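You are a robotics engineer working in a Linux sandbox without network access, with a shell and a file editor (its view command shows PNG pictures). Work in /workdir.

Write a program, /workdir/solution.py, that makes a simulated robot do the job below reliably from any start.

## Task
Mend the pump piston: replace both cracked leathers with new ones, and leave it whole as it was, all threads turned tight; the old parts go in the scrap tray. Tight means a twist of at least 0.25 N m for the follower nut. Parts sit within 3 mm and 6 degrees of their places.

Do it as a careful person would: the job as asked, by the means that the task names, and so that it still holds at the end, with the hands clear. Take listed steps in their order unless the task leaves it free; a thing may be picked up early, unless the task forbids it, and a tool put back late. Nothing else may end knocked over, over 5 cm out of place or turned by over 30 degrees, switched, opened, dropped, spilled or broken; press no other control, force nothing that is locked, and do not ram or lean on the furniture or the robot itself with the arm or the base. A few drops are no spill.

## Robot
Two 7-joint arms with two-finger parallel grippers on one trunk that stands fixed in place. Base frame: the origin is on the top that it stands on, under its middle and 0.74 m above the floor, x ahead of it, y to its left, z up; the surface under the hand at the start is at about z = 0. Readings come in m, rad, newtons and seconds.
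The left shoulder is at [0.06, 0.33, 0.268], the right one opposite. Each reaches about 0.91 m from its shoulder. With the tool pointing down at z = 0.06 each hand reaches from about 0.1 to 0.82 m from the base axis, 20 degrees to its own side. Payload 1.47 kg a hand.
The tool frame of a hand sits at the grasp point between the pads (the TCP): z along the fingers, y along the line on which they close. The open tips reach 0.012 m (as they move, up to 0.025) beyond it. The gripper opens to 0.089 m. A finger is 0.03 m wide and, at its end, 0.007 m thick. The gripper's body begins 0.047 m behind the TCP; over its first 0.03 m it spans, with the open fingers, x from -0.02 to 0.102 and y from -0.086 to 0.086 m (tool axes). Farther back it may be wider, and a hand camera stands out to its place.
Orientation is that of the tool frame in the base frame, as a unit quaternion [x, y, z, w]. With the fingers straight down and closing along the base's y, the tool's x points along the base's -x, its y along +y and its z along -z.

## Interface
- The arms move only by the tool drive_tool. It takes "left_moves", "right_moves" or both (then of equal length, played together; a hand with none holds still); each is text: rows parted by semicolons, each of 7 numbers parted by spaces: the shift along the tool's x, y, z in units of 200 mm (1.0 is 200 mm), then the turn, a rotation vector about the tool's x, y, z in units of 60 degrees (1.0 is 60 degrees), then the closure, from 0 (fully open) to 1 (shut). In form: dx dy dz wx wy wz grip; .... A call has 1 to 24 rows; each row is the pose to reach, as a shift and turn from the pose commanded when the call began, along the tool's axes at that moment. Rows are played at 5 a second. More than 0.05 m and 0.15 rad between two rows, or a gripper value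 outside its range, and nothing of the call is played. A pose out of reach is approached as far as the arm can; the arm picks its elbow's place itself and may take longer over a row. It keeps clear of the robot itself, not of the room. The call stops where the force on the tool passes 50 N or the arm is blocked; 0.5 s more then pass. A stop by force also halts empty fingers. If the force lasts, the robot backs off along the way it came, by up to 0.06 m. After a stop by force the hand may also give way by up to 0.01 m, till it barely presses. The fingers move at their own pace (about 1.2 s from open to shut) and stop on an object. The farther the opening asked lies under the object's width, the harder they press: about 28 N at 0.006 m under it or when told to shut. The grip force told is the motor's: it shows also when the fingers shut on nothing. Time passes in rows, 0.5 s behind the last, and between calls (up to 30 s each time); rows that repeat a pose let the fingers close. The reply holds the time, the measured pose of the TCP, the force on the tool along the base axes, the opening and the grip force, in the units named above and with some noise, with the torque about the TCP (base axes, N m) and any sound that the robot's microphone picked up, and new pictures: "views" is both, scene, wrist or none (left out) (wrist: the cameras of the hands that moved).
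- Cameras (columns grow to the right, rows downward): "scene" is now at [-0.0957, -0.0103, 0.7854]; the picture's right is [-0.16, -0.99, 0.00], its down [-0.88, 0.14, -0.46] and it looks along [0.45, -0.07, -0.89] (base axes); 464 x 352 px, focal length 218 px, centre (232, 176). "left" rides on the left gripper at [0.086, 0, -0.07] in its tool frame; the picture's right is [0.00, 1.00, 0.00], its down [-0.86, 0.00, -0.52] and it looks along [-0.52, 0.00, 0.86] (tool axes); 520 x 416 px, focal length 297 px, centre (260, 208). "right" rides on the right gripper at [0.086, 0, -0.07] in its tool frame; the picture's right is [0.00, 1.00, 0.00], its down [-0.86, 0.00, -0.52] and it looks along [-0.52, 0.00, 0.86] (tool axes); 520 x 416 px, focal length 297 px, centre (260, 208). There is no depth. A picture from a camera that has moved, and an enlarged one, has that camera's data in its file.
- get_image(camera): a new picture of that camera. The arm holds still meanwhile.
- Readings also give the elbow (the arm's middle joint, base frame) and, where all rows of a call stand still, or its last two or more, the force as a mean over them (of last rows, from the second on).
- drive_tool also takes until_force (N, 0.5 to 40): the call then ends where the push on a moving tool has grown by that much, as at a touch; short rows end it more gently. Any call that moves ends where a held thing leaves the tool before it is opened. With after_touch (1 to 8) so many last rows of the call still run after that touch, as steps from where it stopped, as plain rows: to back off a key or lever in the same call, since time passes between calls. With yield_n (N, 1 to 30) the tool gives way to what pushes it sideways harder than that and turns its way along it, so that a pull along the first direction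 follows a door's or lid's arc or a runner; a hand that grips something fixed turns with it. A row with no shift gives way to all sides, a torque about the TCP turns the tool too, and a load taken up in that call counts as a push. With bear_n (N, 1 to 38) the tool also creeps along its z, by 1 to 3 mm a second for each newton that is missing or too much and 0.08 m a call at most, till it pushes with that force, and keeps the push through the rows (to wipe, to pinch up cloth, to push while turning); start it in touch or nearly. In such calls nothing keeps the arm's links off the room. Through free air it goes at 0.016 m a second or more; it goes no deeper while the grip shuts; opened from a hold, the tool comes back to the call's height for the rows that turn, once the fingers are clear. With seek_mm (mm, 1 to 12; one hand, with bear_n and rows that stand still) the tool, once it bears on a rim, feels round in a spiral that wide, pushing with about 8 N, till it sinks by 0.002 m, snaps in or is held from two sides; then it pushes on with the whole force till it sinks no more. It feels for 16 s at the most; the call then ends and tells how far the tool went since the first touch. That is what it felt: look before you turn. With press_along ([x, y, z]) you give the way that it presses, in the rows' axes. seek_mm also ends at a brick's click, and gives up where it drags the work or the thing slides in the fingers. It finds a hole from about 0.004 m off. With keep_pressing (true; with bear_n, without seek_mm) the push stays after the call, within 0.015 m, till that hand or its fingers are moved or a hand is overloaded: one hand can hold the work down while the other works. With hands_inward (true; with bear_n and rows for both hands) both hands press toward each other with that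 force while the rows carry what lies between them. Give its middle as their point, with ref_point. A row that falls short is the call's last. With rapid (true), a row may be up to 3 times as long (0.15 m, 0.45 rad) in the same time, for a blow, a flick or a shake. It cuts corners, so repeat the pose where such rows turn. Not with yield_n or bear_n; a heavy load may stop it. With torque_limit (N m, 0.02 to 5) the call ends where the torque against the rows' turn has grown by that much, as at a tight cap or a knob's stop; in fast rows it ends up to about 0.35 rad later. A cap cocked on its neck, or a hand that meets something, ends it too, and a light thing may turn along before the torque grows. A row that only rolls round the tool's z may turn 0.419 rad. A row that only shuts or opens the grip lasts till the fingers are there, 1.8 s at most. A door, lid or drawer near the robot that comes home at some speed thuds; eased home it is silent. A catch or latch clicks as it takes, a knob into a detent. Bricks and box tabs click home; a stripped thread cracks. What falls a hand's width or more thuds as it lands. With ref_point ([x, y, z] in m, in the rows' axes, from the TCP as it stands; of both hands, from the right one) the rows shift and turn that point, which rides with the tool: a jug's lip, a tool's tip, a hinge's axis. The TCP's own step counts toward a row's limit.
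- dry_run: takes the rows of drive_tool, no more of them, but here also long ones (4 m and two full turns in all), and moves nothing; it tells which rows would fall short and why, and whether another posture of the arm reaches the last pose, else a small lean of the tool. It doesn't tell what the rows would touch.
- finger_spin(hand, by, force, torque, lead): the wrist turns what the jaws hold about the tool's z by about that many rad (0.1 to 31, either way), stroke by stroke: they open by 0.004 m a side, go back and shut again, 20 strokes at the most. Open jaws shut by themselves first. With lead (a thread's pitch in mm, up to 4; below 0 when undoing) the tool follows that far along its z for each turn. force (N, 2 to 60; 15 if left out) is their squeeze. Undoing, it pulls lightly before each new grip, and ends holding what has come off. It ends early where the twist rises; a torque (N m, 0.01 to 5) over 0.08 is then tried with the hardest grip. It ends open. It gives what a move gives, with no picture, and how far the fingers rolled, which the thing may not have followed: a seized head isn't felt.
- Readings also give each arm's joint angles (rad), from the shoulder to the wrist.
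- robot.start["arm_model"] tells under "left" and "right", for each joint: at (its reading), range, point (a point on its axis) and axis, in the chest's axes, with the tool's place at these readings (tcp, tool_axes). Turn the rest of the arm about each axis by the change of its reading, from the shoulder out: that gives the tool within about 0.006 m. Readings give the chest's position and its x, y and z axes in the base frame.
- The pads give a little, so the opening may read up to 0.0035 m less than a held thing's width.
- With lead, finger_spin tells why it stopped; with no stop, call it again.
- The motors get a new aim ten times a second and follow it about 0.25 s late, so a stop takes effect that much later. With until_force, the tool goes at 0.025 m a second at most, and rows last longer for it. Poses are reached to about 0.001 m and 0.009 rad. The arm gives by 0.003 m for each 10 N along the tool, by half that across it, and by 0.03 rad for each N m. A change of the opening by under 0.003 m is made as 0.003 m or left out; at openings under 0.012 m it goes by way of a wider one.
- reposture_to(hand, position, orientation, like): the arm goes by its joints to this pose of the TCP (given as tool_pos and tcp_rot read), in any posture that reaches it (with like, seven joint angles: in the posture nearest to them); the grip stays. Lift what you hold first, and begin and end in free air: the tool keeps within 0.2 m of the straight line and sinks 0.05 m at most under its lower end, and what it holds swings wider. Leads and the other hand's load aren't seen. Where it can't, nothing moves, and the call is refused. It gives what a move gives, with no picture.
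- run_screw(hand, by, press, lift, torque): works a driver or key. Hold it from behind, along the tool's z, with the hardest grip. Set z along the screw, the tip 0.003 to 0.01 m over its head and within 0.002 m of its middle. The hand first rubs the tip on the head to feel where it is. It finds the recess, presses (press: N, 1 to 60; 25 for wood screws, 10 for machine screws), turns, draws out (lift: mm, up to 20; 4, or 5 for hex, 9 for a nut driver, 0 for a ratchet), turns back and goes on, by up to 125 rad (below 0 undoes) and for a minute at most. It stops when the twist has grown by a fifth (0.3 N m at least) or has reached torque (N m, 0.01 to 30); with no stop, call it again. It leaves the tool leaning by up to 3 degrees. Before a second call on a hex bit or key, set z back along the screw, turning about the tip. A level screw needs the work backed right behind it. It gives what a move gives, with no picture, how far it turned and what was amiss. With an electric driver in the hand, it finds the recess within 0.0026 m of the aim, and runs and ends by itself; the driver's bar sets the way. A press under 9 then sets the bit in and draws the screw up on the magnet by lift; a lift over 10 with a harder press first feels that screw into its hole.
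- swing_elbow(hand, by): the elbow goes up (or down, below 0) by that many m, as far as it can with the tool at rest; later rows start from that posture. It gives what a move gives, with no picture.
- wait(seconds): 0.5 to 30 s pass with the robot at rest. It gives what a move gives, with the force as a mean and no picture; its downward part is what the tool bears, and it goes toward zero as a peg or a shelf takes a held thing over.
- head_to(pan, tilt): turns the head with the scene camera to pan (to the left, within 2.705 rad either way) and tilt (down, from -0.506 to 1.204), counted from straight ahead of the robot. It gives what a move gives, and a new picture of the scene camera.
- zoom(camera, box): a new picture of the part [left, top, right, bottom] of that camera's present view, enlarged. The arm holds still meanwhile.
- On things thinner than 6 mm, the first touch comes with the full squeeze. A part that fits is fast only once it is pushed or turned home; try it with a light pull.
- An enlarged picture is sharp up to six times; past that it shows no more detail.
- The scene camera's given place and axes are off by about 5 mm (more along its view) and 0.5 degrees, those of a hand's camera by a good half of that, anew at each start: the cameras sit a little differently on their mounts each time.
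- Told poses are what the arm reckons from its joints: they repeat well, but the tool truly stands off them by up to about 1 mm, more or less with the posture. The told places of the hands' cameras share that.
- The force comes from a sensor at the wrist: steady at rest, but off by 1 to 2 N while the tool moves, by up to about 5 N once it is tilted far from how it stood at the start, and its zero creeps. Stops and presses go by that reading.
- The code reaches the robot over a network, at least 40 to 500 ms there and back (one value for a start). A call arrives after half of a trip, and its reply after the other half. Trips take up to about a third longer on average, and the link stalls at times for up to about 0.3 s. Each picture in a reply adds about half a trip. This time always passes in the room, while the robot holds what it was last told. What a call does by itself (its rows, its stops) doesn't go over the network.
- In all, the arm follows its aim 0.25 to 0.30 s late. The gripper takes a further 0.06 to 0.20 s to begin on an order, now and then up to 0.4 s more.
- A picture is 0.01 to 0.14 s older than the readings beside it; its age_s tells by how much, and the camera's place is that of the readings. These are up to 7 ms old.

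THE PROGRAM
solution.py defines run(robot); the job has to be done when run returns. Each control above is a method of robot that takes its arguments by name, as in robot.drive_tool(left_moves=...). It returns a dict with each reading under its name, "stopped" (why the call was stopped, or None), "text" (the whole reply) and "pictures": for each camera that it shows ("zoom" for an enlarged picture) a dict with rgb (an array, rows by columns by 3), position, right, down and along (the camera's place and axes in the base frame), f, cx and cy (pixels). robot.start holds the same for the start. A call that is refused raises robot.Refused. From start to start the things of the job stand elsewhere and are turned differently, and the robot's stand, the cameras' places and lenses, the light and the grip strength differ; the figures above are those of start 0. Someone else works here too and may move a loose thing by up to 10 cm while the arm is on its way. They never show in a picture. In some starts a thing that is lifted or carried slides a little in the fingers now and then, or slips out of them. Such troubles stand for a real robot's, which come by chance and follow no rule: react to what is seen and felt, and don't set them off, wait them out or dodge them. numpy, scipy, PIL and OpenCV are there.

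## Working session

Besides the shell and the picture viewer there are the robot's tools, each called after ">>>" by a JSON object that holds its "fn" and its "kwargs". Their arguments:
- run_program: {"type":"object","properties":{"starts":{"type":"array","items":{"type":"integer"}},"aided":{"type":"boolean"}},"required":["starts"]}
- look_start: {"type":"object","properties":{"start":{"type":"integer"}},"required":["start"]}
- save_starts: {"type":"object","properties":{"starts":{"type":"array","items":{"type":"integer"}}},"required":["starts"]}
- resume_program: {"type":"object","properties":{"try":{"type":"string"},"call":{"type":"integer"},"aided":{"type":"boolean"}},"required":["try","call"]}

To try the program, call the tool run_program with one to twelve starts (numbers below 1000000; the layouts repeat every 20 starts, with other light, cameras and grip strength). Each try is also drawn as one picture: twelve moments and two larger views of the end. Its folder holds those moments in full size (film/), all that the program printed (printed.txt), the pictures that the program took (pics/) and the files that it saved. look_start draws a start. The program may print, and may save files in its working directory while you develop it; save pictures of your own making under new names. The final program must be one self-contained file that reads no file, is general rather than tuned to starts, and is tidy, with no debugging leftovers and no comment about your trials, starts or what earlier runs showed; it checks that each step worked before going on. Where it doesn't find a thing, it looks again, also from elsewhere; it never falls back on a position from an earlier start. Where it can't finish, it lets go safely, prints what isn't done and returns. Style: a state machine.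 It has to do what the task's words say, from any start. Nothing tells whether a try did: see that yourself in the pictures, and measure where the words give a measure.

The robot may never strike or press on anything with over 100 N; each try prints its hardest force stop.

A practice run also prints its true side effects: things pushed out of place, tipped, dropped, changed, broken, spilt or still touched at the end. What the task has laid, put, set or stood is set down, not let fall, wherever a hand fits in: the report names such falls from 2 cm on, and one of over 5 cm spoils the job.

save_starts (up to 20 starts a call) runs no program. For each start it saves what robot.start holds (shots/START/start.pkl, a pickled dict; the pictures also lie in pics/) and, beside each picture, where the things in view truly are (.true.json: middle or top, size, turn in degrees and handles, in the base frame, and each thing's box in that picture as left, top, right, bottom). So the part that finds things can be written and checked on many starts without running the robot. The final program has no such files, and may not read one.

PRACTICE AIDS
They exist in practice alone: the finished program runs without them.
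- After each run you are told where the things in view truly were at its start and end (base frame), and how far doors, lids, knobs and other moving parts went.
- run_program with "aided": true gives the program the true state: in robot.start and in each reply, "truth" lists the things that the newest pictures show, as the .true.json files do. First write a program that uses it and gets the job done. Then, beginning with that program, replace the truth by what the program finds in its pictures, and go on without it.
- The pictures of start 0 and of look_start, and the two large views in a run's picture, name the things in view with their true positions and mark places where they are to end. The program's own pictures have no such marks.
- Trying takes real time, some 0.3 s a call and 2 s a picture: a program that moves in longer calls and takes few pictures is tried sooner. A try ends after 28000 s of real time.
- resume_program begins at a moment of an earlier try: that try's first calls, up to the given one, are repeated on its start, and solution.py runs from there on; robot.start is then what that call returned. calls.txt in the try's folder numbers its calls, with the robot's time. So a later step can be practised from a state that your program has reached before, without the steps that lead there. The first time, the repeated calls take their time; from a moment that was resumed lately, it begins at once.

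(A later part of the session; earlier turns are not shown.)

```bash
cd /workdir && python3 an.py 026; cut -c1-200 runs/026_start17/log.txt | head -230
```

```text
026_start16 spins 5 y 0.12..0.31  real 314 s
     fetch lower new leather: #185 p29 drive_tool stopped in row 14 (right hand): TOUCH
     fetch lower new leather: #185 p29 TROUBLE stopped in row 14 (right hand): the force on the tool changed by as much as was asked ['fetch', 'move']
     #195 p30 fetch lower new leather: weak 0.08 find_level
026_start17 spins 4 y -0.00..0.17  real 393 s
     unscrew: #40 p8 TROUBLE the nut is not seen on the piston ['unscrew', 'sight_nut']
     #64 p12 lay_aside follower nut: held 0.2 0.1 17.1 t0.4
     thread_on follower nut: #298 p53 drive_tool heard: thud | stopped in row 5 (right hand): the held thing left the tool
     thread_on follower nut: #298 p53 TROUBLE stopped in row 5 (right hand): the held thing left the tool ['thread_on', 'travel', 'follow', 'move']
     #303 p54 search follower nut: weak 0.12 sight_on_piston
     fetch follower nut: #321 p60 drive_tool stopped in row 4 (right hand): the held thing left the tool
     fetch follower nut: #321 p60 TROUBLE stopped in row 4 (right hand): the held thing left the tool ['fetch', 'move']
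     #343 p67 fetch follower nut: held 0.2 0.0 16.5 t-10.8
     #349 p69 lay_aside follower nut: held -0.7 0.1 17.5 t-10.4
026_start18 spins 4 y -0.08..0.05  real 246 s
     #50 p11 lay_aside follower nut: held 0.3 0.1 20.0 t1.7
     thread_on follower nut: #231 p50 drive_tool stopped in row 4 (right hand): TOUCH
     thread_on follower nut: #232 p50 drive_tool the right tool went since the first touch: [-0.0008, -0.0003, -0.0053] | stopped in row 4 (right hand): it sank and bears again, o
026_start6 spins 4 y -0.07..0.07  real 410 s
     lay_aside follower nut: #63 p13 drive_tool heard: thud | stopped in row 16 (right hand): the held thing left the tool
     lay_aside follower nut: #63 p13 TROUBLE stopped in row 16 (right hand): the held thing left the tool ['lay_aside', 'follow', 'move']
     lay_aside spacer: #111 p22 TROUBLE the right arm fell short of its goal ['lay_aside', 'set_down', 'follow', 'move']
     #190 p39 fetch spacer: weak 0.11 find_level
     fetch spacer: #190 p39 TROUBLE the spacer has moved ['fetch']
     #231 p50 fetch upper new leather: held -0.0 -0.0 11.9 t-11.3
     #305 p52 lay_aside upper new leather: held -0.1 -0.0 12.1 t-11.4
     #352 p65 fetch follower nut: held 1.2 -0.0 18.1 t-19.5
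     #360 p67 lay_aside follower nut: held 1.0 -0.1 18.5 t-19.5
   0.0 #0 p0 STATE survey  [ 0.8  0.1  0.1  1.6 -0.   1.5 -2.3] [-1.  -0.6  0.5  2.   0.2  1.6  2.6]
   6.9 #3 p0    reposture right [ 1.1 -0.7 -0.3  1.5 -0.3  2.3 -1.5]
  15.8 #6 p0    reposture left [ 1.1 -0.7 -0.4  1.5 -0.3  2.3 -1.5]
  17.1 #7 p1    find_tray True (0.196 -0.168 87 s0.83)
  17.1 #8 p2    find_level lower new leather True [0.2803 0.1933 0.016 ]
  17.1 #8 p2    find_level upper new leather True [0.0812 0.1808 0.016 ]
  23.9 #10 p2    reposture right [ 0.1 -0.6 -0.   1.6  0.   2.2 -1.5]
  23.9 #11 p2    survey leaf (0.425 -0.060 5 s0.61) tray (0.196 -0.168 87 s0.83) plate (0.188 0.082 -90 s1.00) new [array([0.2803, 0.1933, 0.016 ]), array([0.0812, 0.1808, 0.016 ])] right -1.6
  23.9 #11 p2 STATE calibrate  [ 0.1 -0.6 -0.   1.6  0.   2.2 -1.5]
  29.7 #16 p4       fit s0.91 d [-6.94  6.24 -0.55] col [-0.4   0.16  0.59]
  34.6 #19 p5       fit s0.88 d [ 1.31  2.46 -1.89] col [-1.09  0.44  0.59]
  42.3 #23 p6       fit s0.88 d [-2.83  0.28 -1.24] col [0.08 0.13 0.58]
  46.7 #26 p7       fit s0.86 d [ 0.37 -0.02 -0.95] col [-0.36  0.14  0.5 ]
  46.7 #26 p7    calibrate [-1.6376 -1.3281 -2.2716 -3.6136  3.615   2.3686] stud [0.1803 0.09   0.147 ]
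  46.7 #26 p7 STATE unscrew  [-0.2 -0.5  1.4  2.2  0.5  1.1 -0.6]
  53.9 #29 p7    reposture right [ 1.1 -0.   0.1  1.6  0.   1.6 -0.4]
 134.8 #39 p7     finger_spin fingers rolled: -15.01 | strokes: 6
 134.8 #40 p8       fit s0.78 d [-0.74 -0.56  3.33] col [-1.11  0.51  0.49]
 134.8 #40 p8    sight_on_piston False [0.1803 0.09   0.151 ]
 134.8 #40 p8   TROUBLE the nut is not seen on the piston ['unscrew', 'sight_nut']
 134.8 #40 p8 STATE recover  [ 0.8 -0.   0.5  2.3  0.   0.9 -2.7]
 139.7 #42 p8 STATE search  [ 0.8 -0.1  0.5  2.2  0.1  1.1 -2.7]
 145.8 #46 p9       fit s0.75 d [-0.07  0.07 -2.79] col [-0.29  0.13  0.51]
 145.8 #46 p9    sight_on_piston True [0.1803 0.09   0.1542]
 145.8 #46 p9 STATE unscrew  [ 0.7 -0.1  0.6  2.2  0.1  1.  -0.3]
 222.2 #56 p9     finger_spin fingers rolled: -15.01 | strokes: 6 | stopped: it has come off its thread and is still held
 224.6 #59 p10       fit s0.88 d [-0.11  0.06 -0.21] col [-1.16  0.49  0.48]
 224.6 #59 p10    measure_held [ 0.0288  0.1168 11.2171] tilt 0.6 base [0.1798 0.0895 0.209 ] gap 0.0409 F [-0.2  0.4 -0.4]
 224.6 #59 p10 STATE lay_aside follower nut [ 0.7 -0.1  0.5  2.2  0.1  1.1 -2.8]
 224.6 #60 p10    plan right yaw -90 lean 0.0 via [[0.18, 0.089, 0.22], [0.306, 0.056, 0.22], [0.306, 0.056, 0.097]]
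 233.4 #64 p12       fit s0.81 d [-0.05  0.3  -5.84] col [-0.24  0.1   0.43]
 233.4 #64 p12    measure_held [ 0.2477  0.0656 17.0602] tilt 0.4 base [0.3052 0.0572 0.0551] gap 0.0403 F [ 0.1  0.1 -0.8]
 238.1 #66 p12     drive_tool stopped in row 7 (right hand): TOUCH
 241.8 #69 p13       fit s0.79 d [ 0.25 -0.66  0.  ] col [-0.55  0.16  0.56]
 241.8 #69 p13    find_level follower nut True [0.307  0.0558 0.016 ]
 241.8 #69 p13 STATE pull_off  [ 0.5  0.2  0.5  2.3 -0.1  0.7 -0.5]
 258.8 #80 p14       fit s0.66 d [-0.    0.01 -0.07] col [-1.09  0.02  0.  ]
 258.8 #80 p14    measure_held [-0.1772 -0.0023  9.0718] tilt 0.5 base [0.181  0.0896 0.2114] gap 0.0507 F [0.2 0.  0.3]
 258.8 #80 p14 STATE scrap upper cracked leather [ 0.6 -0.1  0.6  2.2  0.1  1.1 -0.3]
 258.8 #81 p14    plan right yaw -90 lean 0.0 via [[0.181, 0.09, 0.22], [0.198, -0.132, 0.22], [0.198, -0.132, 0.099]]
 262.2 #83 p15    find_tray True (0.190 -0.158 87 s0.73)
 262.2 #84 p15    plan right yaw -90 lean 0.0 via [[0.197, -0.132, 0.22], [0.192, -0.122, 0.22], [0.192, -0.122, 0.099]]
 264.0 #86 p16    find_tray True (0.190 -0.158 87 s0.71)
 266.6 #88 p17       fit s0.65 d [0.01 0.09 0.17] col [-0.55 -0.01 -0.05]
 266.6 #88 p17    measure_held [-0.0827  0.0086  8.8995] tilt 0.3 base [ 0.1912 -0.1217  0.066 ] gap 0.0507 F [ 0.2 -0.2  0.4]
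 271.3 #90 p17     drive_tool stopped in row 6 (right hand): TOUCH
 275.0 #93 p18    is_in_tray True 0.15
 275.0 #93 p18 STATE pull_off  [ 0.7 -0.6  0.3  3.   0.3  0.8 -0.8]
 295.5 #107 p19       fit s0.66 d [-0.01 -0.73 -1.03] col [ 0.09 -0.11 -0.18]
 295.5 #107 p19    measure_held [-0.4421  0.0099  4.2337] tilt 0.8 base [0.1802 0.0893 0.2156] gap 0.0428 F [ 0.4  0.1 -1.6]
 295.5 #107 p19 STATE lay_aside spacer [ 0.6 -0.1  0.6  2.2  0.1  1.1 -0.3]
 295.5 #108 p19    plan right yaw -90 lean 0.0 via [[0.18, 0.09, 0.22], [0.336, -0.065, 0.22], [0.336, -0.065, 0.101]]
 301.9 #112 p21       fit s0.70 d [-0.01  0.04 -0.  ] col [ 0.03 -0.11 -0.19]
 301.9 #112 p21    measure_held [-0.4049 -0.0048  4.2355] tilt 0.7 base [ 0.3363 -0.0642  0.0717] gap 0.0428 F [ 0.2  0.2 -1.3]
 306.9 #114 p21     drive_tool stopped in row 7 (right hand): TOUCH
 310.4 #117 p22       fit s0.63 d [-0.04  0.68  0.  ] col [-0.16 -0.07 -0.1 ]
 310.4 #117 p22    find_level spacer True [ 0.3355 -0.0648  0.027 ]
 310.4 #117 p22 STATE pull_off  [ 0.5 -0.1  0.3  2.5  0.   0.7 -0.8]
 333.3 #131 p23       fit s0.60 d [ 0.03 -0.04 -0.15] col [-1.3   0.02  0.01]
 333.3 #131 p23    measure_held [0.3719 0.0305 9.8513] tilt 0.4 base [0.1812 0.09   0.21  ] gap 0.0507 F [0.3 0.2 0.4]
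 333.3 #131 p23 STATE scrap lower cracked leather [ 0.6 -0.1  0.6  2.2  0.1  1.1 -0.3]
 333.3 #132 p23     dry: right hand would fall short: row 7 (row 7: the arm would meet the robot's body; short by 0.01 m and 0.0 rad; another posture of the arm reaches the la
 333.3 #133 p23     dry: right hand would fall short: row 9 (row 9: the arm would meet the robot's body; short by 0.01 m and 0.0 rad; another posture of the arm reaches the la
 333.3 #134 p23     dry: right hand would fall short: row 7 (row 7: the arm would meet the robot's body; short by 0.012 m and 0.0 rad; another posture of the arm reaches the l
 333.3 #135 p23     dry: right hand would fall short: row 9 (row 9: the arm would meet the robot's body; short by 0.012 m and 0.0 rad; another posture of the arm reaches the l
 333.3 #136 p23    plan right yaw -75 lean 0.0 via [[0.181, 0.09, 0.22], [0.188, -0.194, 0.22], [0.188, -0.194, 0.1]]
 338.1 #138 p24    find_tray True (0.190 -0.160 87 s0.80)
 341.8 #140 p25       fit s0.60 d [ 0.02 -0.08  0.2 ] col [-1.13  0.03  0.01]
 341.8 #140 p25    measure_held [0.2871 0.0277 9.6508] tilt 0.3 base [ 0.1883 -0.1936  0.0654] gap 0.0504 F [0.2 0.2 0.7]
 346.7 #142 p25     drive_tool stopped in row 7 (right hand): TOUCH
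 350.4 #145 p26    is_in_tray True 0.14
 350.4 #145 p26 STATE fetch lower new leather [ 1.6 -1.5 -1.   3.1 -1.   1.5 -0.3]
 357.6 #148 p26    reposture right [ 0.6 -0.8  0.   2.2  0.   1.7 -0.9]
 357.6 #149 p26    plan right yaw -90 lean 0.0 via [[0.25, -0.195, 0.4], [0.28, 0.193, 0.22], [0.28, 0.193, 0.095]]
 363.1 #152 p27       fit s0.77 d [-10.64   7.24   0.  ] col [-0.41  0.38  0.35]
 363.1 #152 p27    find_level lower new leather True [0.2697 0.2006 0.016 ]
 363.1 #153 p27    plan right yaw -90 lean 0.0 via [[0.28, 0.194, 0.222], [0.27, 0.201, 0.22], [0.27, 0.201, 0.095]]
 366.0 #156 p28       fit s0.74 d [ 0.56 -0.14  0.  ] col [-0.4   0.38  0.36]
 366.0 #156 p28    find_level lower new leather True [0.2703 0.2005 0.016 ]
 368.5 #158 p29       fit s0.82 d [-0.26  1.09  0.  ] col [-0.58  0.38  0.35]
 368.5 #158 p29    find_level lower new leather True [0.27   0.2015 0.016 ]
 372.7 #160 p30       fit s0.83 d [0.17 0.55 0.  ] col [-0.8   0.33  0.22]
 372.7 #160 p30    find_level lower new leather True [0.2702 0.2021 0.016 ]
 380.6 #167 p31       fit s0.79 d [ 0.04 -0.42 -0.46] col [-0.97  0.33  0.2 ]
 380.6 #167 p31    measure_held [-1.2103  0.0425  9.461 ] tilt 0.2 base [0.2702 0.2006 0.0566] gap 0.0504 F [0.4 0.4 0.6]
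 380.6 #167 p31 STATE thread_on lower new leather [ 0.9  0.6  0.4  1.8 -0.3  0.8 -0.2]
 386.8 #172 p32       fit s0.72 d [ 0.02 -0.03 -0.03] col [-0.69  0.34  0.24]
 386.8 #172 p32    measure_held [-1.2406  0.0595  9.4927] tilt 0.4 base [0.1804 0.0908 0.1747] gap 0.0504 F [0.4 0.5 0.8]
 398.0 #179 p33       fit s0.62 d [ 0.04  0.04 -0.07] col [-0.88  0.32  0.32]
 398.0 #179 p33    measure_held [-1.1957  0.0933  9.5619] tilt 0.4 base [0.1802 0.0899 0.1039] gap 0.0504 F [0.1 0.4 1. ]
 402.2 #182 p34       fit s0.57 d [-0.4  -0.75 -1.05] col [-0.5   0.36  0.34]
 402.2 #182 p34    sight_on_piston True [0.1803 0.09   0.103 ]
 402.2 #182 p34 STATE fetch spacer [ 0.8 -0.1  0.5  2.2  0.1  1.  -0.3]
 402.2 #183 p34    plan right yaw -90 lean 0.0 via [[0.18, 0.09, 0.22], [0.335, -0.065, 0.22], [0.335, -0.065, 0.1]]
 407.6 #187 p35       fit s0.67 d [ 0.35 -0.31  0.  ] col [-0.09 -0.05 -0.07]
 407.6 #187 p35    find_level spacer True [ 0.3358 -0.0651  0.027 ]
 410.1 #189 p36       fit s0.67 d [-0.01  0.55  0.  ] col [-0.18 -0.08 -0.11]
 410.1 #189 p36    find_level spacer True [ 0.3358 -0.0645  0.027 ]
 414.0 #191 p37       fit s0.69 d [-0.33  0.15  0.  ] col [ 0.2  -0.11 -0.19]
 414.0 #191 p37    find_level spacer True [ 0.3355 -0.0644  0.027 ]
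 418.0 #194 p38       fit s0.69 d [ 0.16 -0.99 -0.76] col [ 0.14 -0.11 -0.19]
 418.0 #194 p38    measure_held [-1.0785  0.1568  4.3659] tilt 0.3 base [ 0.3356 -0.0657  0.0665] gap 0.0428 F [ 0.3  0.5 -1.4]
 418.0 #194 p38 STATE thread_on spacer [ 0.6  0.   0.2  2.6 -0.   0.6 -0.8]
 424.4 #199 p39       fit s0.67 d [ 0.01 -0.02 -0.  ] col [ 0.01 -0.1  -0.18]
 424.4 #199 p39    measure_held [-1.1015  0.1667  4.3695] tilt 0.4 base [0.1803 0.0898 0.1865] gap 0.0428 F [ 0.2  0.2 -1. ]
 435.1 #206 p40       fit s0.63 d [-0.02  0.21  0.07] col [-0.24 -0.08 -0.15]
 435.1 #206 p40    measure_held [-0.8961  0.1428  4.3056] tilt 0.7 base [0.1804 0.09   0.1314] gap 0.0428 F [ 0.3  0.4 -1.1]
 439.3 #209 p41       fit s0.63 d [-0.12 -0.09 -1.3 ] col [-0.4  -0.03 -0.06]
 439.3 #209 p41    sight_on_piston True [0.1803 0.09   0.1297]
 439.3 #209 p41 STATE fetch upper new leather [ 0.8 -0.1  0.5  2.2  0.1  1.  -0.3]
 439.3 #210 p41     dry: right hand would fall short: row 2, 3, 4, 5, 6, 7, 8, 9, 10 (row 2: the arm would meet the other arm; short by 0.015 m and 0.035 rad; no clear posture
 439.3 #211 p41     dry: right hand would fall short: row 4, 5, 6, 7, 8, 9, 10, 11, 12 (row 4: the arm would meet the other arm; short by 0.033 m and 0.0 rad; no clear posture
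 439.3 #212 p41     dry: right hand would fall short: row 2, 3, 4, 5, 6, 7, 8, 9, 10 (row 2: the arm would meet the other arm; short by 0.017 m and 0.07 rad; no clear posture 
 439.3 #213 p41     dry: right hand would fall short: row 4, 5, 6, 7, 8, 9, 10, 11, 12 (row 4: the arm would meet the other arm; short by 0.025 m and 0.0 rad; no clear posture
 439.3 #214 p41     dry: right hand would fall short: row 2, 3, 4, 5, 6, 7, 8, 9, 10 (row 2: the arm would meet the other arm; short by 0.017 m and 0.105 rad; no clear posture
 439.3 #215 p41     dry: right hand would fall short: row 4, 5, 6, 7, 8, 9, 10, 11, 12 (row 4: the arm would meet the other arm; short by 0.023 m and 0.0 rad; no clear posture
 439.3 #216 p41     dry: right hand would fall short: row 2, 3, 4, 5, 6, 7, 8, 9, 10 (row 2: the arm would meet the other arm; short by 0.008 m and 0.017 rad; no clear posture
 439.3 #217 p41     dry: right hand would fall short: row 4, 5, 6, 7, 8, 9, 10, 11, 12 (row 4: the arm would meet the other arm; short by 0.012 m and 0.0 rad; no clear posture
 439.3 #218 p41    plan right yaw -150 lean 0.0 via [[0.181, 0.091, 0.22], [0.081, 0.181, 0.22], [0.081, 0.181, 0.095]]
 447.1 #222 p42       fit s0.85 d [-10.41   7.39   0.  ] col [-0.34  0.34  0.25]
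 447.1 #222 p42    find_level upper new leather True [0.0708 0.1882 0.016 ]
 447.1 #223 p42     dry: right hand would fall short: row 2, 3, 4, 5, 6, 7, 8, 9, 10 (row 2: the arm would meet the other arm; short by 0.006 m and 0.471 rad; no clear posture
 447.1 #224 p42     dry: right hand would fall short: row 5, 6, 7, 8, 9, 10, 11, 12, 13 (row 5: the arm would meet the other arm; short by 0.06 m and 0.0 rad; no clear posture
 447.1 #225 p42     dry: right hand would fall short: row 2, 3, 4, 5, 6, 7, 8, 9, 10 (row 2: the arm would meet the other arm; short by 0.004 m and 0.244 rad; no clear posture
 447.1 #226 p42     dry: right hand would fall short: row 5, 6, 7, 8, 9, 10, 11, 12, 13 (row 5: the arm would meet the other arm; short by 0.035 m and 0.0 rad; no clear postur
 447.1 #227 p42     dry: right hand would fall short: row 2, 3, 4, 5, 6, 7, 8, 9, 10 (row 2: the arm would meet the other arm; short by 0.007 m and 0.716 rad; no clear posture
 447.1 #228 p42     dry: right hand would fall short: row 5, 6, 7, 8, 9, 10, 11, 12, 13 (row 5: the arm would meet the other arm; short by 0.078 m and 0.0 rad; no clear postur
 447.1 #229 p42     dry: right hand would fall short: row 2, 3, 4, 5, 6, 7, 8, 9, 10 (row 2: the arm would meet the other arm; short by 0.012 m and 0.489 rad; no clear posture
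 447.1 #230 p42     dry: right hand would fall short: row 6, 7, 8, 9, 10, 11, 12, 13 (row 6: the arm would meet the other arm; short by 0.123 m and 0.0 rad; no clear posture r
 447.1 #231 p42     dry: right hand would fall short: row 2, 3, 4, 5, 6, 7, 8, 9, 10 (row 2: the arm would meet the other arm; short by 0.008 m and 0.96 rad; no clear posture 
 447.1 #232 p42     dry: right hand would fall short: row 5, 6, 7, 8, 9, 10, 11, 12, 13 (row 5: the arm would meet the other arm; short by 0.078 m and 0.0 rad; no clear postur
 447.1 #233 p42     dry: right hand would fall short: row 2, 3, 4, 5, 6, 7, 8, 9, 10 (row 2: the arm would meet the other arm; short by 0.012 m and 0.262 rad; no clear posture
 447.1 #234 p42     dry: right hand would fall short: row 5, 6, 7, 8, 9, 10, 11, 12, 13 (row 5: the arm would meet the other arm; short by 0.012 m and 0.0 rad; no clear postur
 447.1 #235 p42     dry: right hand would fall short: row 2, 3, 4, 5, 6, 7, 8, 9, 10, 11 (row 2: the arm would meet the other arm; short by 0.002 m and 0.314 rad; no clear pos
 447.1 #236 p42     dry: right hand would fall short: row 5, 6, 7, 8, 9, 10, 11, 12, 13 (row 5: the arm would meet the other arm; short by 0.05 m and 0.0 rad; no clear posture
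 447.1 #237 p42     dry: right hand would fall short: row 2, 3, 4, 5, 6, 7, 8, 9, 10 (row 2: the arm would meet the other arm; short by 0.013 m and 0.0 rad; no clear posture r
 447.1 #238 p42     dry: right hand would fall short: row 5, 6, 7, 8, 9, 10, 11, 12, 13 (row 5: the arm would meet the other arm; short by 0.023 m and 0.0 rad; no clear postur
 447.1 #239 p42     dry: right hand would fall short: row 2, 3, 4, 5, 6, 7, 8, 9, 10, 11 (row 2: the arm would meet the other arm; short by 0.003 m and 0.419 rad; another post
 447.1 #240 p42     dry: right hand would fall short: row 6, 7, 8, 9, 10, 11, 12, 13 (row 6: the arm would meet the other arm; short by 0.125 m and 0.0 rad; another posture of
 447.1 #241 p42     dry: right hand would fall short: row 2, 3, 4, 5, 6, 7, 8, 9, 10 (row 2: the arm would meet the other arm; short by 0.013 m and 0.244 rad; no clear posture
 447.1 #242 p42     dry: right hand would fall short: row 5, 6, 7, 8, 9, 10, 11, 12, 13 (row 5: the arm would meet the other arm; short by 0.018 m and 0.0 rad; no clear postur
 447.1 #243 p42     dry: right hand would fall short: row 2, 3, 4, 5, 6, 7, 8, 9, 10, 11 (row 2: the arm would meet the other arm; short by 0.003 m and 0.541 rad; another post
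 447.1 #244 p42     dry: right hand would fall short: row 6, 7, 8, 9, 10, 11, 12 (row 6: the arm would meet the other arm; short by 0.055 m and 0.0 rad; another posture of the
 447.1 #245 p42     dry: right hand would fall short: row 2, 3, 4, 5, 6, 7, 8, 9, 10 (row 2: the arm would meet the other arm; short by 0.012 m and 0.489 rad; no clear posture
 447.1 #246 p42     dry: right hand would fall short: row 6, 7, 8, 9, 10, 11, 12, 13 (row 6: the arm would meet the other arm; short by 0.123 m and 0.0 rad; no clear posture r
 447.1 #247 p42     dry: right hand would fall short: row 2, 3, 4, 5, 6, 7, 8, 9, 10, 11 (row 2: the arm would meet the other arm; short by 0.003 m and 0.681 rad; no clear pos
 447.1 #248 p42     dry: right hand would fall short: row 6, 7, 8, 9, 10, 11, 12, 13 (row 6: the arm would meet the other arm; short by 0.125 m and 0.0 rad; no clear posture r
 447.1 #249 p42     dry: right hand would fall short: row 2, 3, 4, 5, 6, 7, 8, 9, 10 (row 2: the arm would meet the other arm; short by 0.012 m and 0.733 rad; another posture 
 447.1 #250 p42     dry: right hand would fall short: row 6, 7, 8, 9, 10, 11, 12 (row 6: the arm would meet the other arm; short by 0.055 m and 0.0 rad; another posture of the
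 447.1 #251 p42     dry: right hand would fall short: row 2, 3, 4, 5, 6, 7, 8, 9, 10, 11 (row 2: the arm would meet the other arm; short by 0.004 m and 0.803 rad; no clear pos
 447.1 #252 p42     dry: right hand would fall short: row 5, 6, 7, 8, 9, 10, 11, 12, 13 (row 5: the arm would meet the other arm; short by 0.018 m and 0.0 rad; no clear postur
 447.1 #253 p42     dry: right hand would fall short: row 2, 3, 4, 5, 6, 7, 8, 9, 10, 11 (row 2: the arm would meet the other arm; short by 0.004 m and 0.925 rad; no clear pos
 447.1 #254 p42     dry: right hand would fall short: row 5, 6, 7, 8, 9, 10, 11, 12, 13 (row 5: the arm would meet the other arm; short by 0.023 m and 0.0 rad; no clear postur
 447.1 #255 p42     dry: right hand would fall short: row 2, 3, 4, 5, 6, 7, 8, 9, 10, 11 (row 2: the arm would meet the other arm; short by 0.004 m and 1.065 rad; no clear pos
 447.1 #256 p42     dry: right hand would fall short: row 5, 6, 7, 8, 9, 10, 11, 12, 13 (row 5: the arm would meet the other arm; short by 0.012 m and 0.0 rad; no clear postur
 447.1 #257 p42     dry: right hand would fall short: row 2, 3, 4, 5, 6, 7, 8, 9, 10 (row 2: the arm would meet the other arm; short by 0.012 m and 0.96 rad; another posture o
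 447.1 #258 p42    plan right yaw 150 lean 0.0 via [[0.081, 0.18, 0.22], [0.3, 0.184, 0.22], [0.071, 0.188, 0.22], [0.071, 0.188, 0.095]]
 463.1 #262 p43       fit s0.85 d [0.19 1.28 0.  ] col [-0.36  0.34  0.24]
 463.1 #262 p43    find_level upper new leather True [0.071  0.1895 0.016 ]
 465.6 #264 p44       fit s0.75 d [ 0.81 -0.87  0.  ] col [-0.59  0.34  0.24]
 465.6 #264 p44    find_level upper new leather True [0.0718 0.1886 0.016 ]
 469.6 #266 p45       fit s0.78 d [ 0.1  -0.29  0.  ] col [-0.85  0.31  0.17]
 469.6 #266 p45    find_level upper new leather True [0.0719 0.1883 0.016 ]
 474.5 #270 p46       fit s0.84 d [-0.32  0.12 -0.06] col [-0.85  0.31  0.18]
 474.5 #270 p46    measure_held [-0.1505  0.0569  9.0628] tilt 0.4 base [0.072  0.1875 0.0561] gap 0.0507 F [0.1 0.5 0.5]
 474.5 #270 p46 STATE thread_on upper new leather [ 1.1  0.4  0.4  2.  -0.3  0.7  2.3]
 483.1 #275 p47       fit s0.75 d [ 0.01 -0.07 -0.02] col [-0.78  0.34  0.25]
 483.1 #275 p47    measure_held [-0.2158  0.0716  9.0829] tilt 0.5 base [0.1807 0.0901 0.1748] gap 0.0507 F [0.2 0.4 0.5]
 489.8 #280 p48       fit s0.71 d [0.01 0.04 0.02] col [-1.06  0.34  0.23]
 489.8 #280 p48    measure_held [-0.171   0.0839  9.063 ] tilt 0.4 base [0.18   0.0902 0.135 ] gap 0.0507 F [0.3 0.6 1.2]
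 493.6 #283 p49       fit s0.66 d [-0.31 -0.17 -0.61] col [-0.8   0.38  0.35]
 493.6 #283 p49    sight_on_piston True [0.1803 0.09   0.1344]
 493.6 #283 p49 STATE fetch follower nut [ 0.9 -0.1  0.4  2.2  0.1  1.  -0.3]
 493.6 #284 p49    plan right yaw -90 lean 0.0 via [[0.179, 0.09, 0.22], [0.307, 0.056, 0.22], [0.307, 0.056, 0.097]]
 498.7 #288 p50       fit s0.78 d [ 0.   -0.99  0.  ] col [-0.49  0.18  0.62]
 498.7 #288 p50    find_level follower nut True [0.307  0.0548 0.016 ]
 501.1 #290 p51       fit s0.83 d [-0.3   1.36  0.  ] col [-0.58  0.16  0.59]
 501.1 #290 p51    find_level follower nut True [0.3067 0.0561 0.016 ]
 505.1 #292 p52       fit s0.84 d [-0.04  0.32  0.  ] col [-0.06  0.1   0.44]
 505.1 #292 p52    find_level follower nut True [0.3067 0.0564 0.016 ]
 509.0 #295 p53       fit s0.86 d [ 0.07 -0.2  -0.06] col [-0.32  0.1   0.43]
 509.0 #295 p53    measure_held [ 0.3266  0.0735 11.1617] tilt 0.4 base [0.3072 0.0555 0.0555] gap 0.0403 F [ 0.2  0.5 -0.7]
 509.0 #295 p53 STATE thread_on follower nut [ 0.7  0.2  0.3  2.3 -0.1  0.6 -0.5]
 513.5 #298 p53     drive_tool heard: thud | stopped in row 5 (right hand): the held thing left the tool
 513.5 #298 p53   TROUBLE stopped in row 5 (right hand): the held thing left the tool ['thread_on', 'travel', 'follow', 'move']
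 513.5 #298 p53 STATE recover follower nut [ 0.8 -0.1  0.4  2.2  0.1  1.1 -0.3]
 515.6 #299 p53 STATE search follower nut [ 0.8 -0.1  0.4  2.2  0.1  1.1 -0.4]
 517.8 #303 p54       fit s0.12 d [ 1.56 -1.67 -6.25] col [-0.3  0.1  0.2]
 517.8 #303 p54    sight_on_piston False [0.2006 0.0842 0.016 ]
 524.6 #309 p56       tumbled s0.79 [0.2589 0.0705 0.0203] [ 0.02 -0.    1.  ]  col [-0.57  0.21  0.64] 1.3s
 524.6 #309 p56    find_tumbled True at [0.2591 0.0707 0.014 ] [0.2592 0.0701 0.0085] axis [ 0.02 -0.    1.  ] 
 524.6 #309 p56 STATE fetch follower nut [ 0.8 -0.5  0.3  2.3  0.4  0.9 -0.7]
 524.6 #310 p56    plan right yaw 165 lean -0.2 via [[0.201, 0.085, 0.36], [0.262, 0.069, 0.22], [0.262, 0.069, 0.103]]
 534.0 #314 p58       tumbled s0.92 [0.2585 0.0722 0.0157] [-0. -0.  1.]  col [0.34 0.12 0.57] 1.4s
 534.0 #314 p58    find_tumbled True at [0.2592 0.0701 0.0085] [0.2586 0.0722 0.008 ] axis [-0. -0.  1.] 
 542.4 #318 p60       tumbled s0.90 [0.2588 0.0718 0.0154] [ 0. -0.  1.]  col [0.12 0.14 0.59] 1.3s
 542.4 #318 p60    find_tumbled True at [0.2586 0.0722 0.008 ] [0.2592 0.0717 0.0081] axis [ 0. -0.  1.] 
 551.7 #321 p60     drive_tool stopped in row 4 (right hand): the held thing left the tool
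 551.7 #321 p60   TROUBLE stopped in row 4 (right hand): the held thing left the tool ['fetch', 'move']
 551.7 #321 p60 STATE recover follower nut [0.4 0.3 0.6 2.3 0.1 0.7 1.2]
 561.4 #324 p60 STATE search follower nut [ 0.4 -0.   0.6  2.1  0.2  1.1  1.2]
 570.8 #330 p62       tumbled s0.86 [0.2588 0.0707 0.015 ] [-0.01 -0.    1.  ]  col [-0.38  0.18  0.63] 1.4s
 570.8 #330 p62    find_tumbled True at [0.2584 0.0712 0.014 ] [0.2589 0.0708 0.0081] axis [-0.01 -0.    1.  ] 
 570.8 #330 p62 STATE fetch follower nut [ 0.7 -0.4  0.2  2.2  0.5  1.  -0.8]
 570.8 #331 p62    plan right yaw 165 lean -0.2 via [[0.263, 0.071, 0.36], [0.262, 0.07, 0.22], [0.262, 0.07, 0.103]]
 580.4 #335 p64       tumbled s0.92 [0.2583 0.0727 0.0157] [-0. -0.  1.]  col [0.42 0.12 0.59] 1.3s
 580.4 #335 p64    find_tumbled True at [0.2589 0.0708 0.0081] [0.2584 0.0727 0.008 ] axis [-0. -0.  1.] 
 589.1 #339 p66       tumbled s0.90 [0.2593 0.0721 0.0156] [0. 0. 1.]  col [0.11 0.15 0.6 ] 1.3s
 589.1 #339 p66    find_tumbled True at [0.2584 0.0727 0.008 ] [0.2596 0.072  0.0081] axis [0. 0. 1.] 
 598.5 #343 p67       fit s0.78 d [-0.22  0.02  0.19] col [-0.35  0.14  0.53]
 598.5 #343 p67    measure_held [ 0.2373  0.0353 16.51  ] tilt -10.8 base [0.2594 0.0727 0.0562] gap 0.042 F [ 0.1  0.4 -0.9]
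 598.5 #343 p67 STATE lay_aside follower nut [0.4 0.3 0.6 2.3 0.1 0.7 1.2]
 598.5 #344 p67    plan right yaw -90 lean 0.0 via [[0.262, 0.072, 0.22], [0.306, 0.059, 0.22], [0.306, 0.059, 0.102]]
 608.7 #349 p69       fit s0.87 d [ 0.04 -1.11 -0.83] col [0.16 0.08 0.37]
 608.7 #349 p69    measure_held [-0.701   0.0784 17.5349] tilt -10.4 base [0.3054 0.0557 0.0607] gap 0.042 F [ 0.4  0.5 -0.7]
 613.6 #351 p69     drive_tool stopped in row 7 (right hand): TOUCH
 617.3 #354 p70       fit s0.77 d [-0.04  0.62  0.  ] col [-0.41  0.15  0.51]
 617.3 #354 p70    find_level follower nut True [0.3058 0.0573 0.016 ]
 617.3 #354 p70 STATE fetch follower nut [ 0.4  0.3  0.7  2.1 -0.4  1.  -0.3]
 617.3 #355 p70    plan right yaw -90 lean 0.0 via [[0.306, 0.061, 0.22], [0.306, 0.057, 0.22], [0.306, 0.057, 0.097]]
 622.6 #359 p71       fit s0.81 d [ 0.43 -0.82  0.  ] col [-0.51  0.18  0.62]
 622.6 #359 p71    find_level follower nut True [0.3062 0.0565 0.016 ]
 625.0 #361 p72       fit s0.80 d [-0.29  0.78  0.  ] col [-0.54  0.16  0.55]
 625.0 #361 p72    find_level follower nut True [0.3059 0.0573 0.016 ]
 629.0 #363 p73       fit s0.83 d [0.16 0.27 0.  ] col [-0.06  0.1   0.43]
 629.0 #363 p73    find_level follower nut True [0.3061 0.0576 0.016 ]
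 633.0 #366 p74       fit s0.85 d [ 0.08 -0.03 -0.  ] col [-0.21  0.1   0.43]
 633.0 #366 p74    measure_held [ 0.2892  0.0831 11.3052] tilt 0.5 base [0.3059 0.0575 0.056 ] gap 0.042 F [ 0.1  0.3 -0.6]
 633.0 #366 p74 STATE thread_on follower nut [ 0.3  0.3  0.7  2.3 -0.3  0.7 -0.4]
 639.1 #371 p75       fit s0.83 d [-0.01  0.1   0.16] col [-0.3   0.11  0.44]
```

```bash
cd /workdir && python3 an.py 018 022 023 024; grep -n "def unscrew" -A32 src_v2/f_job.py; grep -n "def take_hold" -A12 src_v2/f_job.py; grep -n "def move" -A10 src_v2/d_arm.py
```

```text
018_start0 spins 4 y 1.16..1.41  real 324 s
     #47 p9 unscrew: held -0.5 1.2 12.3 t0.3
     #53 p11 lay_aside follower nut: held -0.4 1.2 12.3 t0.5
     #72 p13 pull_off: held -1.5 1.3 9.0 t0.2
     #80 p16 scrap upper cracked leather: held -1.2 1.3 8.7 t0.4
     #94 p17 pull_off: held -1.7 1.4 3.6 t0.1
     #99 p19 lay_aside spacer: held -1.7 1.3 3.6 t0.3
     #118 p21 pull_off: held -0.8 1.2 8.9 t-0.0
     #123 p23 scrap lower cracked leather: held -0.4 1.2 8.5 t-0.2
     #143 p27 thread_on lower new leather: held -0.7 1.3 9.8 t0.1
     thread_on lower new leather: #147 p27 drive_tool stopped in row 5 (right hand): TOUCH
     thread_on lower new leather: #148 p27 drive_tool the right tool went since the first touch: [0.0009, -0.0013, -0.0464] | stopped in row 4 (right hand): it sank and bears again, or
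     #149 p28 thread_on lower new leather: held -1.0 1.3 9.7 t0.0
     #168 p33 thread_on spacer: held -1.4 1.4 3.5 t0.1
     thread_on spacer: #174 p33 drive_tool stopped in row 9 (right hand): TOUCH
     thread_on spacer: #175 p33 drive_tool the right tool went since the first touch: [0.0003, -0.0011, -0.0343] | stopped in row 4 (right hand): it sank and bears again, or
     #176 p34 thread_on spacer: held -1.6 1.4 3.1 t-1.1
     #195 p39 thread_on upper new leather: held 0.4 1.2 10.2 t-0.0
     thread_on upper new leather: #201 p39 drive_tool stopped in row 6 (right hand): TOUCH
     thread_on upper new leather: #202 p39 drive_tool the right tool went since the first touch: [-0.0002, -0.0024, -0.0135] | stopped in row 4 (right hand): it sank and bears again, o
     #203 p40 thread_on upper new leather: held 0.7 1.2 9.2 t6.0
     #222 p45 thread_on follower nut: held 1.0 1.3 11.1 t0.2
     #226 p46 thread_on follower nut: held 1.4 1.2 11.1 t-0.1
018_start12 spins 4 y -0.16..0.09  real 321 s
018_start14 spins 4 y 0.37..0.57  real 338 s
     fetch upper new leather: #183 p37 TROUBLE the right arm fell short of its goal ['fetch', 'move']
018_start16 spins 5 y 0.49..0.76  real 375 s
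     scrap upper cracked leather: #80 p14 TROUBLE the tray is out of reach ['scrap']
     #110 p18 pull_off: held -1.8 0.8 3.3 t0.3
     #115 p20 lay_aside spacer: held -1.8 0.7 3.2 t-0.4
     fetch lower new leather: #147 p26 TROUBLE the right arm fell short of its goal ['fetch', 'move']
     fetch lower new leather: #179 p26 TROUBLE the right arm fell short of its goal ['fetch', 'follow', 'move']
     fetch lower new leather: #204 p26 TROUBLE the right arm fell short of its goal ['fetch', 'follow', 'move']
     #245 p31 lay_aside lower new leather: held -1.7 0.6 13.6 t-13.2
     thread_on lower new leather: #273 p36 drive_tool stopped in row 5 (right hand): TOUCH
     thread_on lower new leather: #274 p36 drive_tool the right tool went since the first touch: [-0.0005, -0.0007, -0.0458] | stopped in row 4 (right hand): it sank and bears again, o
     #294 p42 thread_on spacer: held -0.8 0.8 3.7 t0.1
     #300 p43 thread_on spacer: held -1.1 0.7 3.5 t-0.3
     thread_on upper new leather: #330 p48 drive_tool stopped in row 6 (right hand): TOUCH
     thread_on upper new leather: #331 p48 drive_tool the right tool went since the first touch: [-0.0006, -0.0011, -0.0148] | stopped in row 4 (right hand): it sank and bears again, o
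018_start17 spins 3 y 0.31..0.38  real 1126 s
     fetch upper new leather: #198 p38 TROUBLE the right arm fell short of its goal ['fetch', 'move']
     lay_aside upper new leather: #574 p41 TROUBLE there is no free spot for the upper new leather ['lay_aside']
     lay_aside upper new leather: #716 p41 TROUBLE there is no free spot for the upper new leather ['lay_aside']
     lay_aside upper new leather: #856 p41 TROUBLE there is no free spot for the upper new leather ['lay_aside']
     lay_aside upper new leather: #996 p41 TROUBLE there is no free spot for the upper new leather ['lay_aside']
     lay_aside upper new leather: #1136 p41 TROUBLE there is no free spot for the upper new leather ['lay_aside']
     lay_aside upper new leather: #1276 p41 TROUBLE there is no free spot for the upper new leather ['lay_aside']
     lay_aside upper new leather: #1416 p41 TROUBLE there is no free spot for the upper new leather ['lay_aside']
     lay_aside upper new leather: #1556 p41 TROUBLE there is no free spot for the upper new leather ['lay_aside']
     lay_aside upper new leather: #1696 p41 TROUBLE there is no free spot for the upper new leather ['lay_aside']
     lay_aside upper new leather: #1836 p41 TROUBLE there is no free spot for the upper new leather ['lay_aside']
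     lay_aside upper new leather: #1976 p41 TROUBLE there is no free spot for the upper new leather ['lay_aside']
     lay_aside upper new leather: #2116 p41 TROUBLE there is no free spot for the upper new leather ['lay_aside']
     lay_aside upper new leather: #2256 p41 TROUBLE there is no free spot for the upper new leather ['lay_aside']
     lay_aside upper new leather: #2396 p41 TROUBLE there is no free spot for the upper new leather ['lay_aside']
018_start18 spins 4 y 0.29..0.45  real 346 s
     #49 p11 lay_aside follower nut: held 1.0 0.3 14.5 t-1.4
     fetch spacer: #156 p31 TROUBLE the spacer has moved ['fetch']
     fetch spacer: #163 p32 TROUBLE the spacer has moved ['fetch']
     #239 p48 thread_on follower nut: held 0.7 0.3 16.9 t-0.5
     #245 p50 lay_aside follower nut: held 0.7 0.4 16.9 t-0.5
018_start3 spins 4 y -0.21..0.02  real 315 s
     thread_on spacer: #159 p32 drive_tool stopped in row 4 (right hand): the held thing left the tool
     thread_on spacer: #159 p32 TROUBLE stopped in row 4 (right hand): the held thing left the tool ['thread_on', 'travel', 'follow', 'move']
018_start6 spins 5 y -0.97..-0.73  real 386 s
     #57 p14 unscrew: held -0.1 -0.9 11.3 t-0.6
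     #63 p16 lay_aside follower nut: held -0.2 -0.9 11.5 t-0.8
     #82 p18 pull_off: held 0.4 -0.9 9.4 t-0.1
     #90 p21 scrap upper cracked leather: held 0.5 -0.9 9.2 t-0.1
     #108 p22 pull_off: held -0.3 -0.7 3.2 t-0.2
     #155 p24 lay_aside spacer: held -0.4 -0.7 3.3 t-0.1
     #174 p26 pull_off: held 0.4 -1.0 8.5 t-0.1
     #179 p28 scrap lower cracked leather: held 0.5 -1.0 8.5 t-0.2
     #203 p32 thread_on lower new leather: held 0.2 -0.9 8.9 t-0.6
     #210 p33 thread_on lower new leather: held 0.2 -0.9 9.0 t-0.9
     #232 p38 thread_on spacer: held -0.5 -0.8 4.9 t-0.5
     #237 p39 thread_on spacer: held -0.4 -0.8 4.9 t0.1
     #259 p44 thread_on upper new leather: held -1.2 -0.8 8.0 t0.1
     #266 p45 thread_on upper new leather: held -1.3 -0.9 8.1 t0.1
     #288 p50 thread_on follower nut: held 1.4 -0.9 10.6 t0.1
     #295 p51 thread_on follower nut: held 1.5 -0.9 10.7 t0.3
023_start36 spins 3 y 0.08..0.17  real 330 s
     scrap upper cracked leather: #99 p14 TROUBLE the tray is out of reach ['scrap']
     scrap upper cracked leather: #122 p14 TROUBLE the tray is out of reach ['scrap']
     scrap upper cracked leather: #144 p14 TROUBLE the tray is out of reach ['scrap']
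     scrap upper cracked leather: #166 p14 TROUBLE the tray is out of reach ['scrap']
     scrap upper cracked leather: #188 p14 TROUBLE the tray is out of reach ['scrap']
     scrap upper cracked leather: #210 p14 TROUBLE the tray is out of reach ['scrap']
     scrap upper cracked leather: #232 p14 TROUBLE the tray is out of reach ['scrap']
     scrap upper cracked leather: #254 p14 TROUBLE the tray is out of reach ['scrap']
     scrap upper cracked leather: #276 p14 TROUBLE the tray is out of reach ['scrap']
     scrap upper cracked leather: #298 p14 TROUBLE the tray is out of reach ['scrap']
     scrap upper cracked leather: #320 p14 TROUBLE the tray is out of reach ['scrap']
     scrap upper cracked leather: #342 p14 TROUBLE the tray is out of reach ['scrap']
     scrap upper cracked leather: #364 p14 TROUBLE the tray is out of reach ['scrap']
     scrap upper cracked leather: #386 p14 TROUBLE the tray is out of reach ['scrap']
     scrap upper cracked leather: #408 p14 TROUBLE the tray is out of reach ['scrap']
023_start38 spins 5 y 0.07..0.21  real 274 s
023_start57 spins 5 y -1.10..0.09  real 471 s
     #490 p41 lay_aside upper new leather: held -3.7 -1.1 17.1 t11.3
     lay_aside upper new leather: #492 p41 TROUBLE the upper new leather did not come to rest where it should ['lay_aside', 'set_down']
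     #499 p43 lay_aside upper new leather: held -3.6 -1.1 17.1 t11.4
023_start77 spins 5 y 0.22..0.69  real 527 s
     #455 p28 lay_aside lower new leather: held -3.1 0.7 14.8 t-11.2
024_start41 spins 5 y -0.14..0.26  real 277 s
024_start42 spins 4 y -0.16..-0.03  real 287 s
     fetch upper new leather: #181 p37 TROUBLE the upper new leather has moved ['fetch']
024_start43 spins 7 y 0.04..0.18  real 325 s
024_start44 spins 5 y 0.04..0.17  real 314 s
024_start45 spins 5 y -0.14..0.10  real 297 s
     #80 p17 scrap upper cracked leather: held -0.8 -0.1 4.4 t-0.2
     #181 p36 thread_on spacer: held -1.6 -0.1 5.3 t0.3
024_start49 spins 4 y 0.24..0.43  real 293 s
024_start56 spins 5 y 0.24..0.42  real 297 s
     #180 p30 thread_on lower new leather: held -0.6 0.3 11.1 t-0.2
     #264 p48 thread_on follower nut: held 2.2 0.3 9.1 t-0.7
024_start97 spins 4 y 0.10..0.23  real 354 s
     fetch spacer: #164 p33 TROUBLE the spacer is not where it was ['fetch', 'sight_loose']
332:    def unscrew(self):
333-        """Turn the nut off its thread and lift it."""
334-        bench, arm, nut = self.bench, self.arm, self.bench.nut
335-        self.reach_round(nut)
336-        for _ in range(5):
337-            if 'come off' in arm.spin(by=-31, force=30, lead=-1.4):
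338-                break
339-            if not self.sight_on_piston(nut, 0.012):
340-                raise Trouble('the nut is not seen on the piston')
341-            self.reach_round(nut)
342-        else:
343-            raise Trouble('the nut does not come off')
344-        nut.top = arm.pose.to_base([0, 0, tip_length(nut.width) - nut.grip_depth])
345-        self.take_hold(arm, nut)
346-        self.lift_off()
347-
348-    def pull_off(self):
349-        """Lift the top leather or the spacer off the stud."""
350-        part = self.bench.stack[-1]
351-        self.reach_round(part)
352-        self.grip(self.arm, part)
353-        self.lift_off()
354-
355-    def lift_off(self):
356-        bench, arm = self.bench, self.arm
357-        part = bench.stack.pop()
358-        rise = STUD_TOP + 6 * MM + part.shape.height - part.top[2]
359-        arm.move(arm.pose.raised(max(rise, 5 * MM)), 5 * MM, until_force=15)
360-        self.check_hold()
361-        arm.move(arm.pose.at_height(TRAVEL_HEIGHTS[0]), 0.02)
362-        self.measure_held()
363-
364-    def free_spots(self):
148:    def take_hold(self, arm, part):
149-        self.bench.held, self.holder = part, arm
150-        self.held_top = arm.pose.to_tool(part.top) * [1, 0, 1]
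151-        self.held_axis = arm.pose.turn.inv().apply(UP)
152-        arm.closure = 1.0
153-
154-    def check_hold(self):
155-        part = self.bench.held
156-        if part and self.holder.gap < 0.6 * part.width:
157-            raise Trouble(f'the {part.name} has left the fingers')
158-
159-    def measure_held(self):
160-        """See how the part lies in the fingers."""
174:    def move(self, goal, step=0.035, **options):
175-        stopped = self.glide(goal, step, **options)
176-        if stopped:
177-            raise Trouble(stopped.split(';')[0])
178-        if not self.pose.is_near(goal, 6 * MM, 0.06):
179-            self.missed.append(goal)
180-            raise OutOfReach(f'the {self.side} arm fell short of its goal')
181-
182-    def settle(self, goal, within=0.3 * MM):
183-        """Work off the little that a move leaves over."""
184-        for _ in range(4):
```

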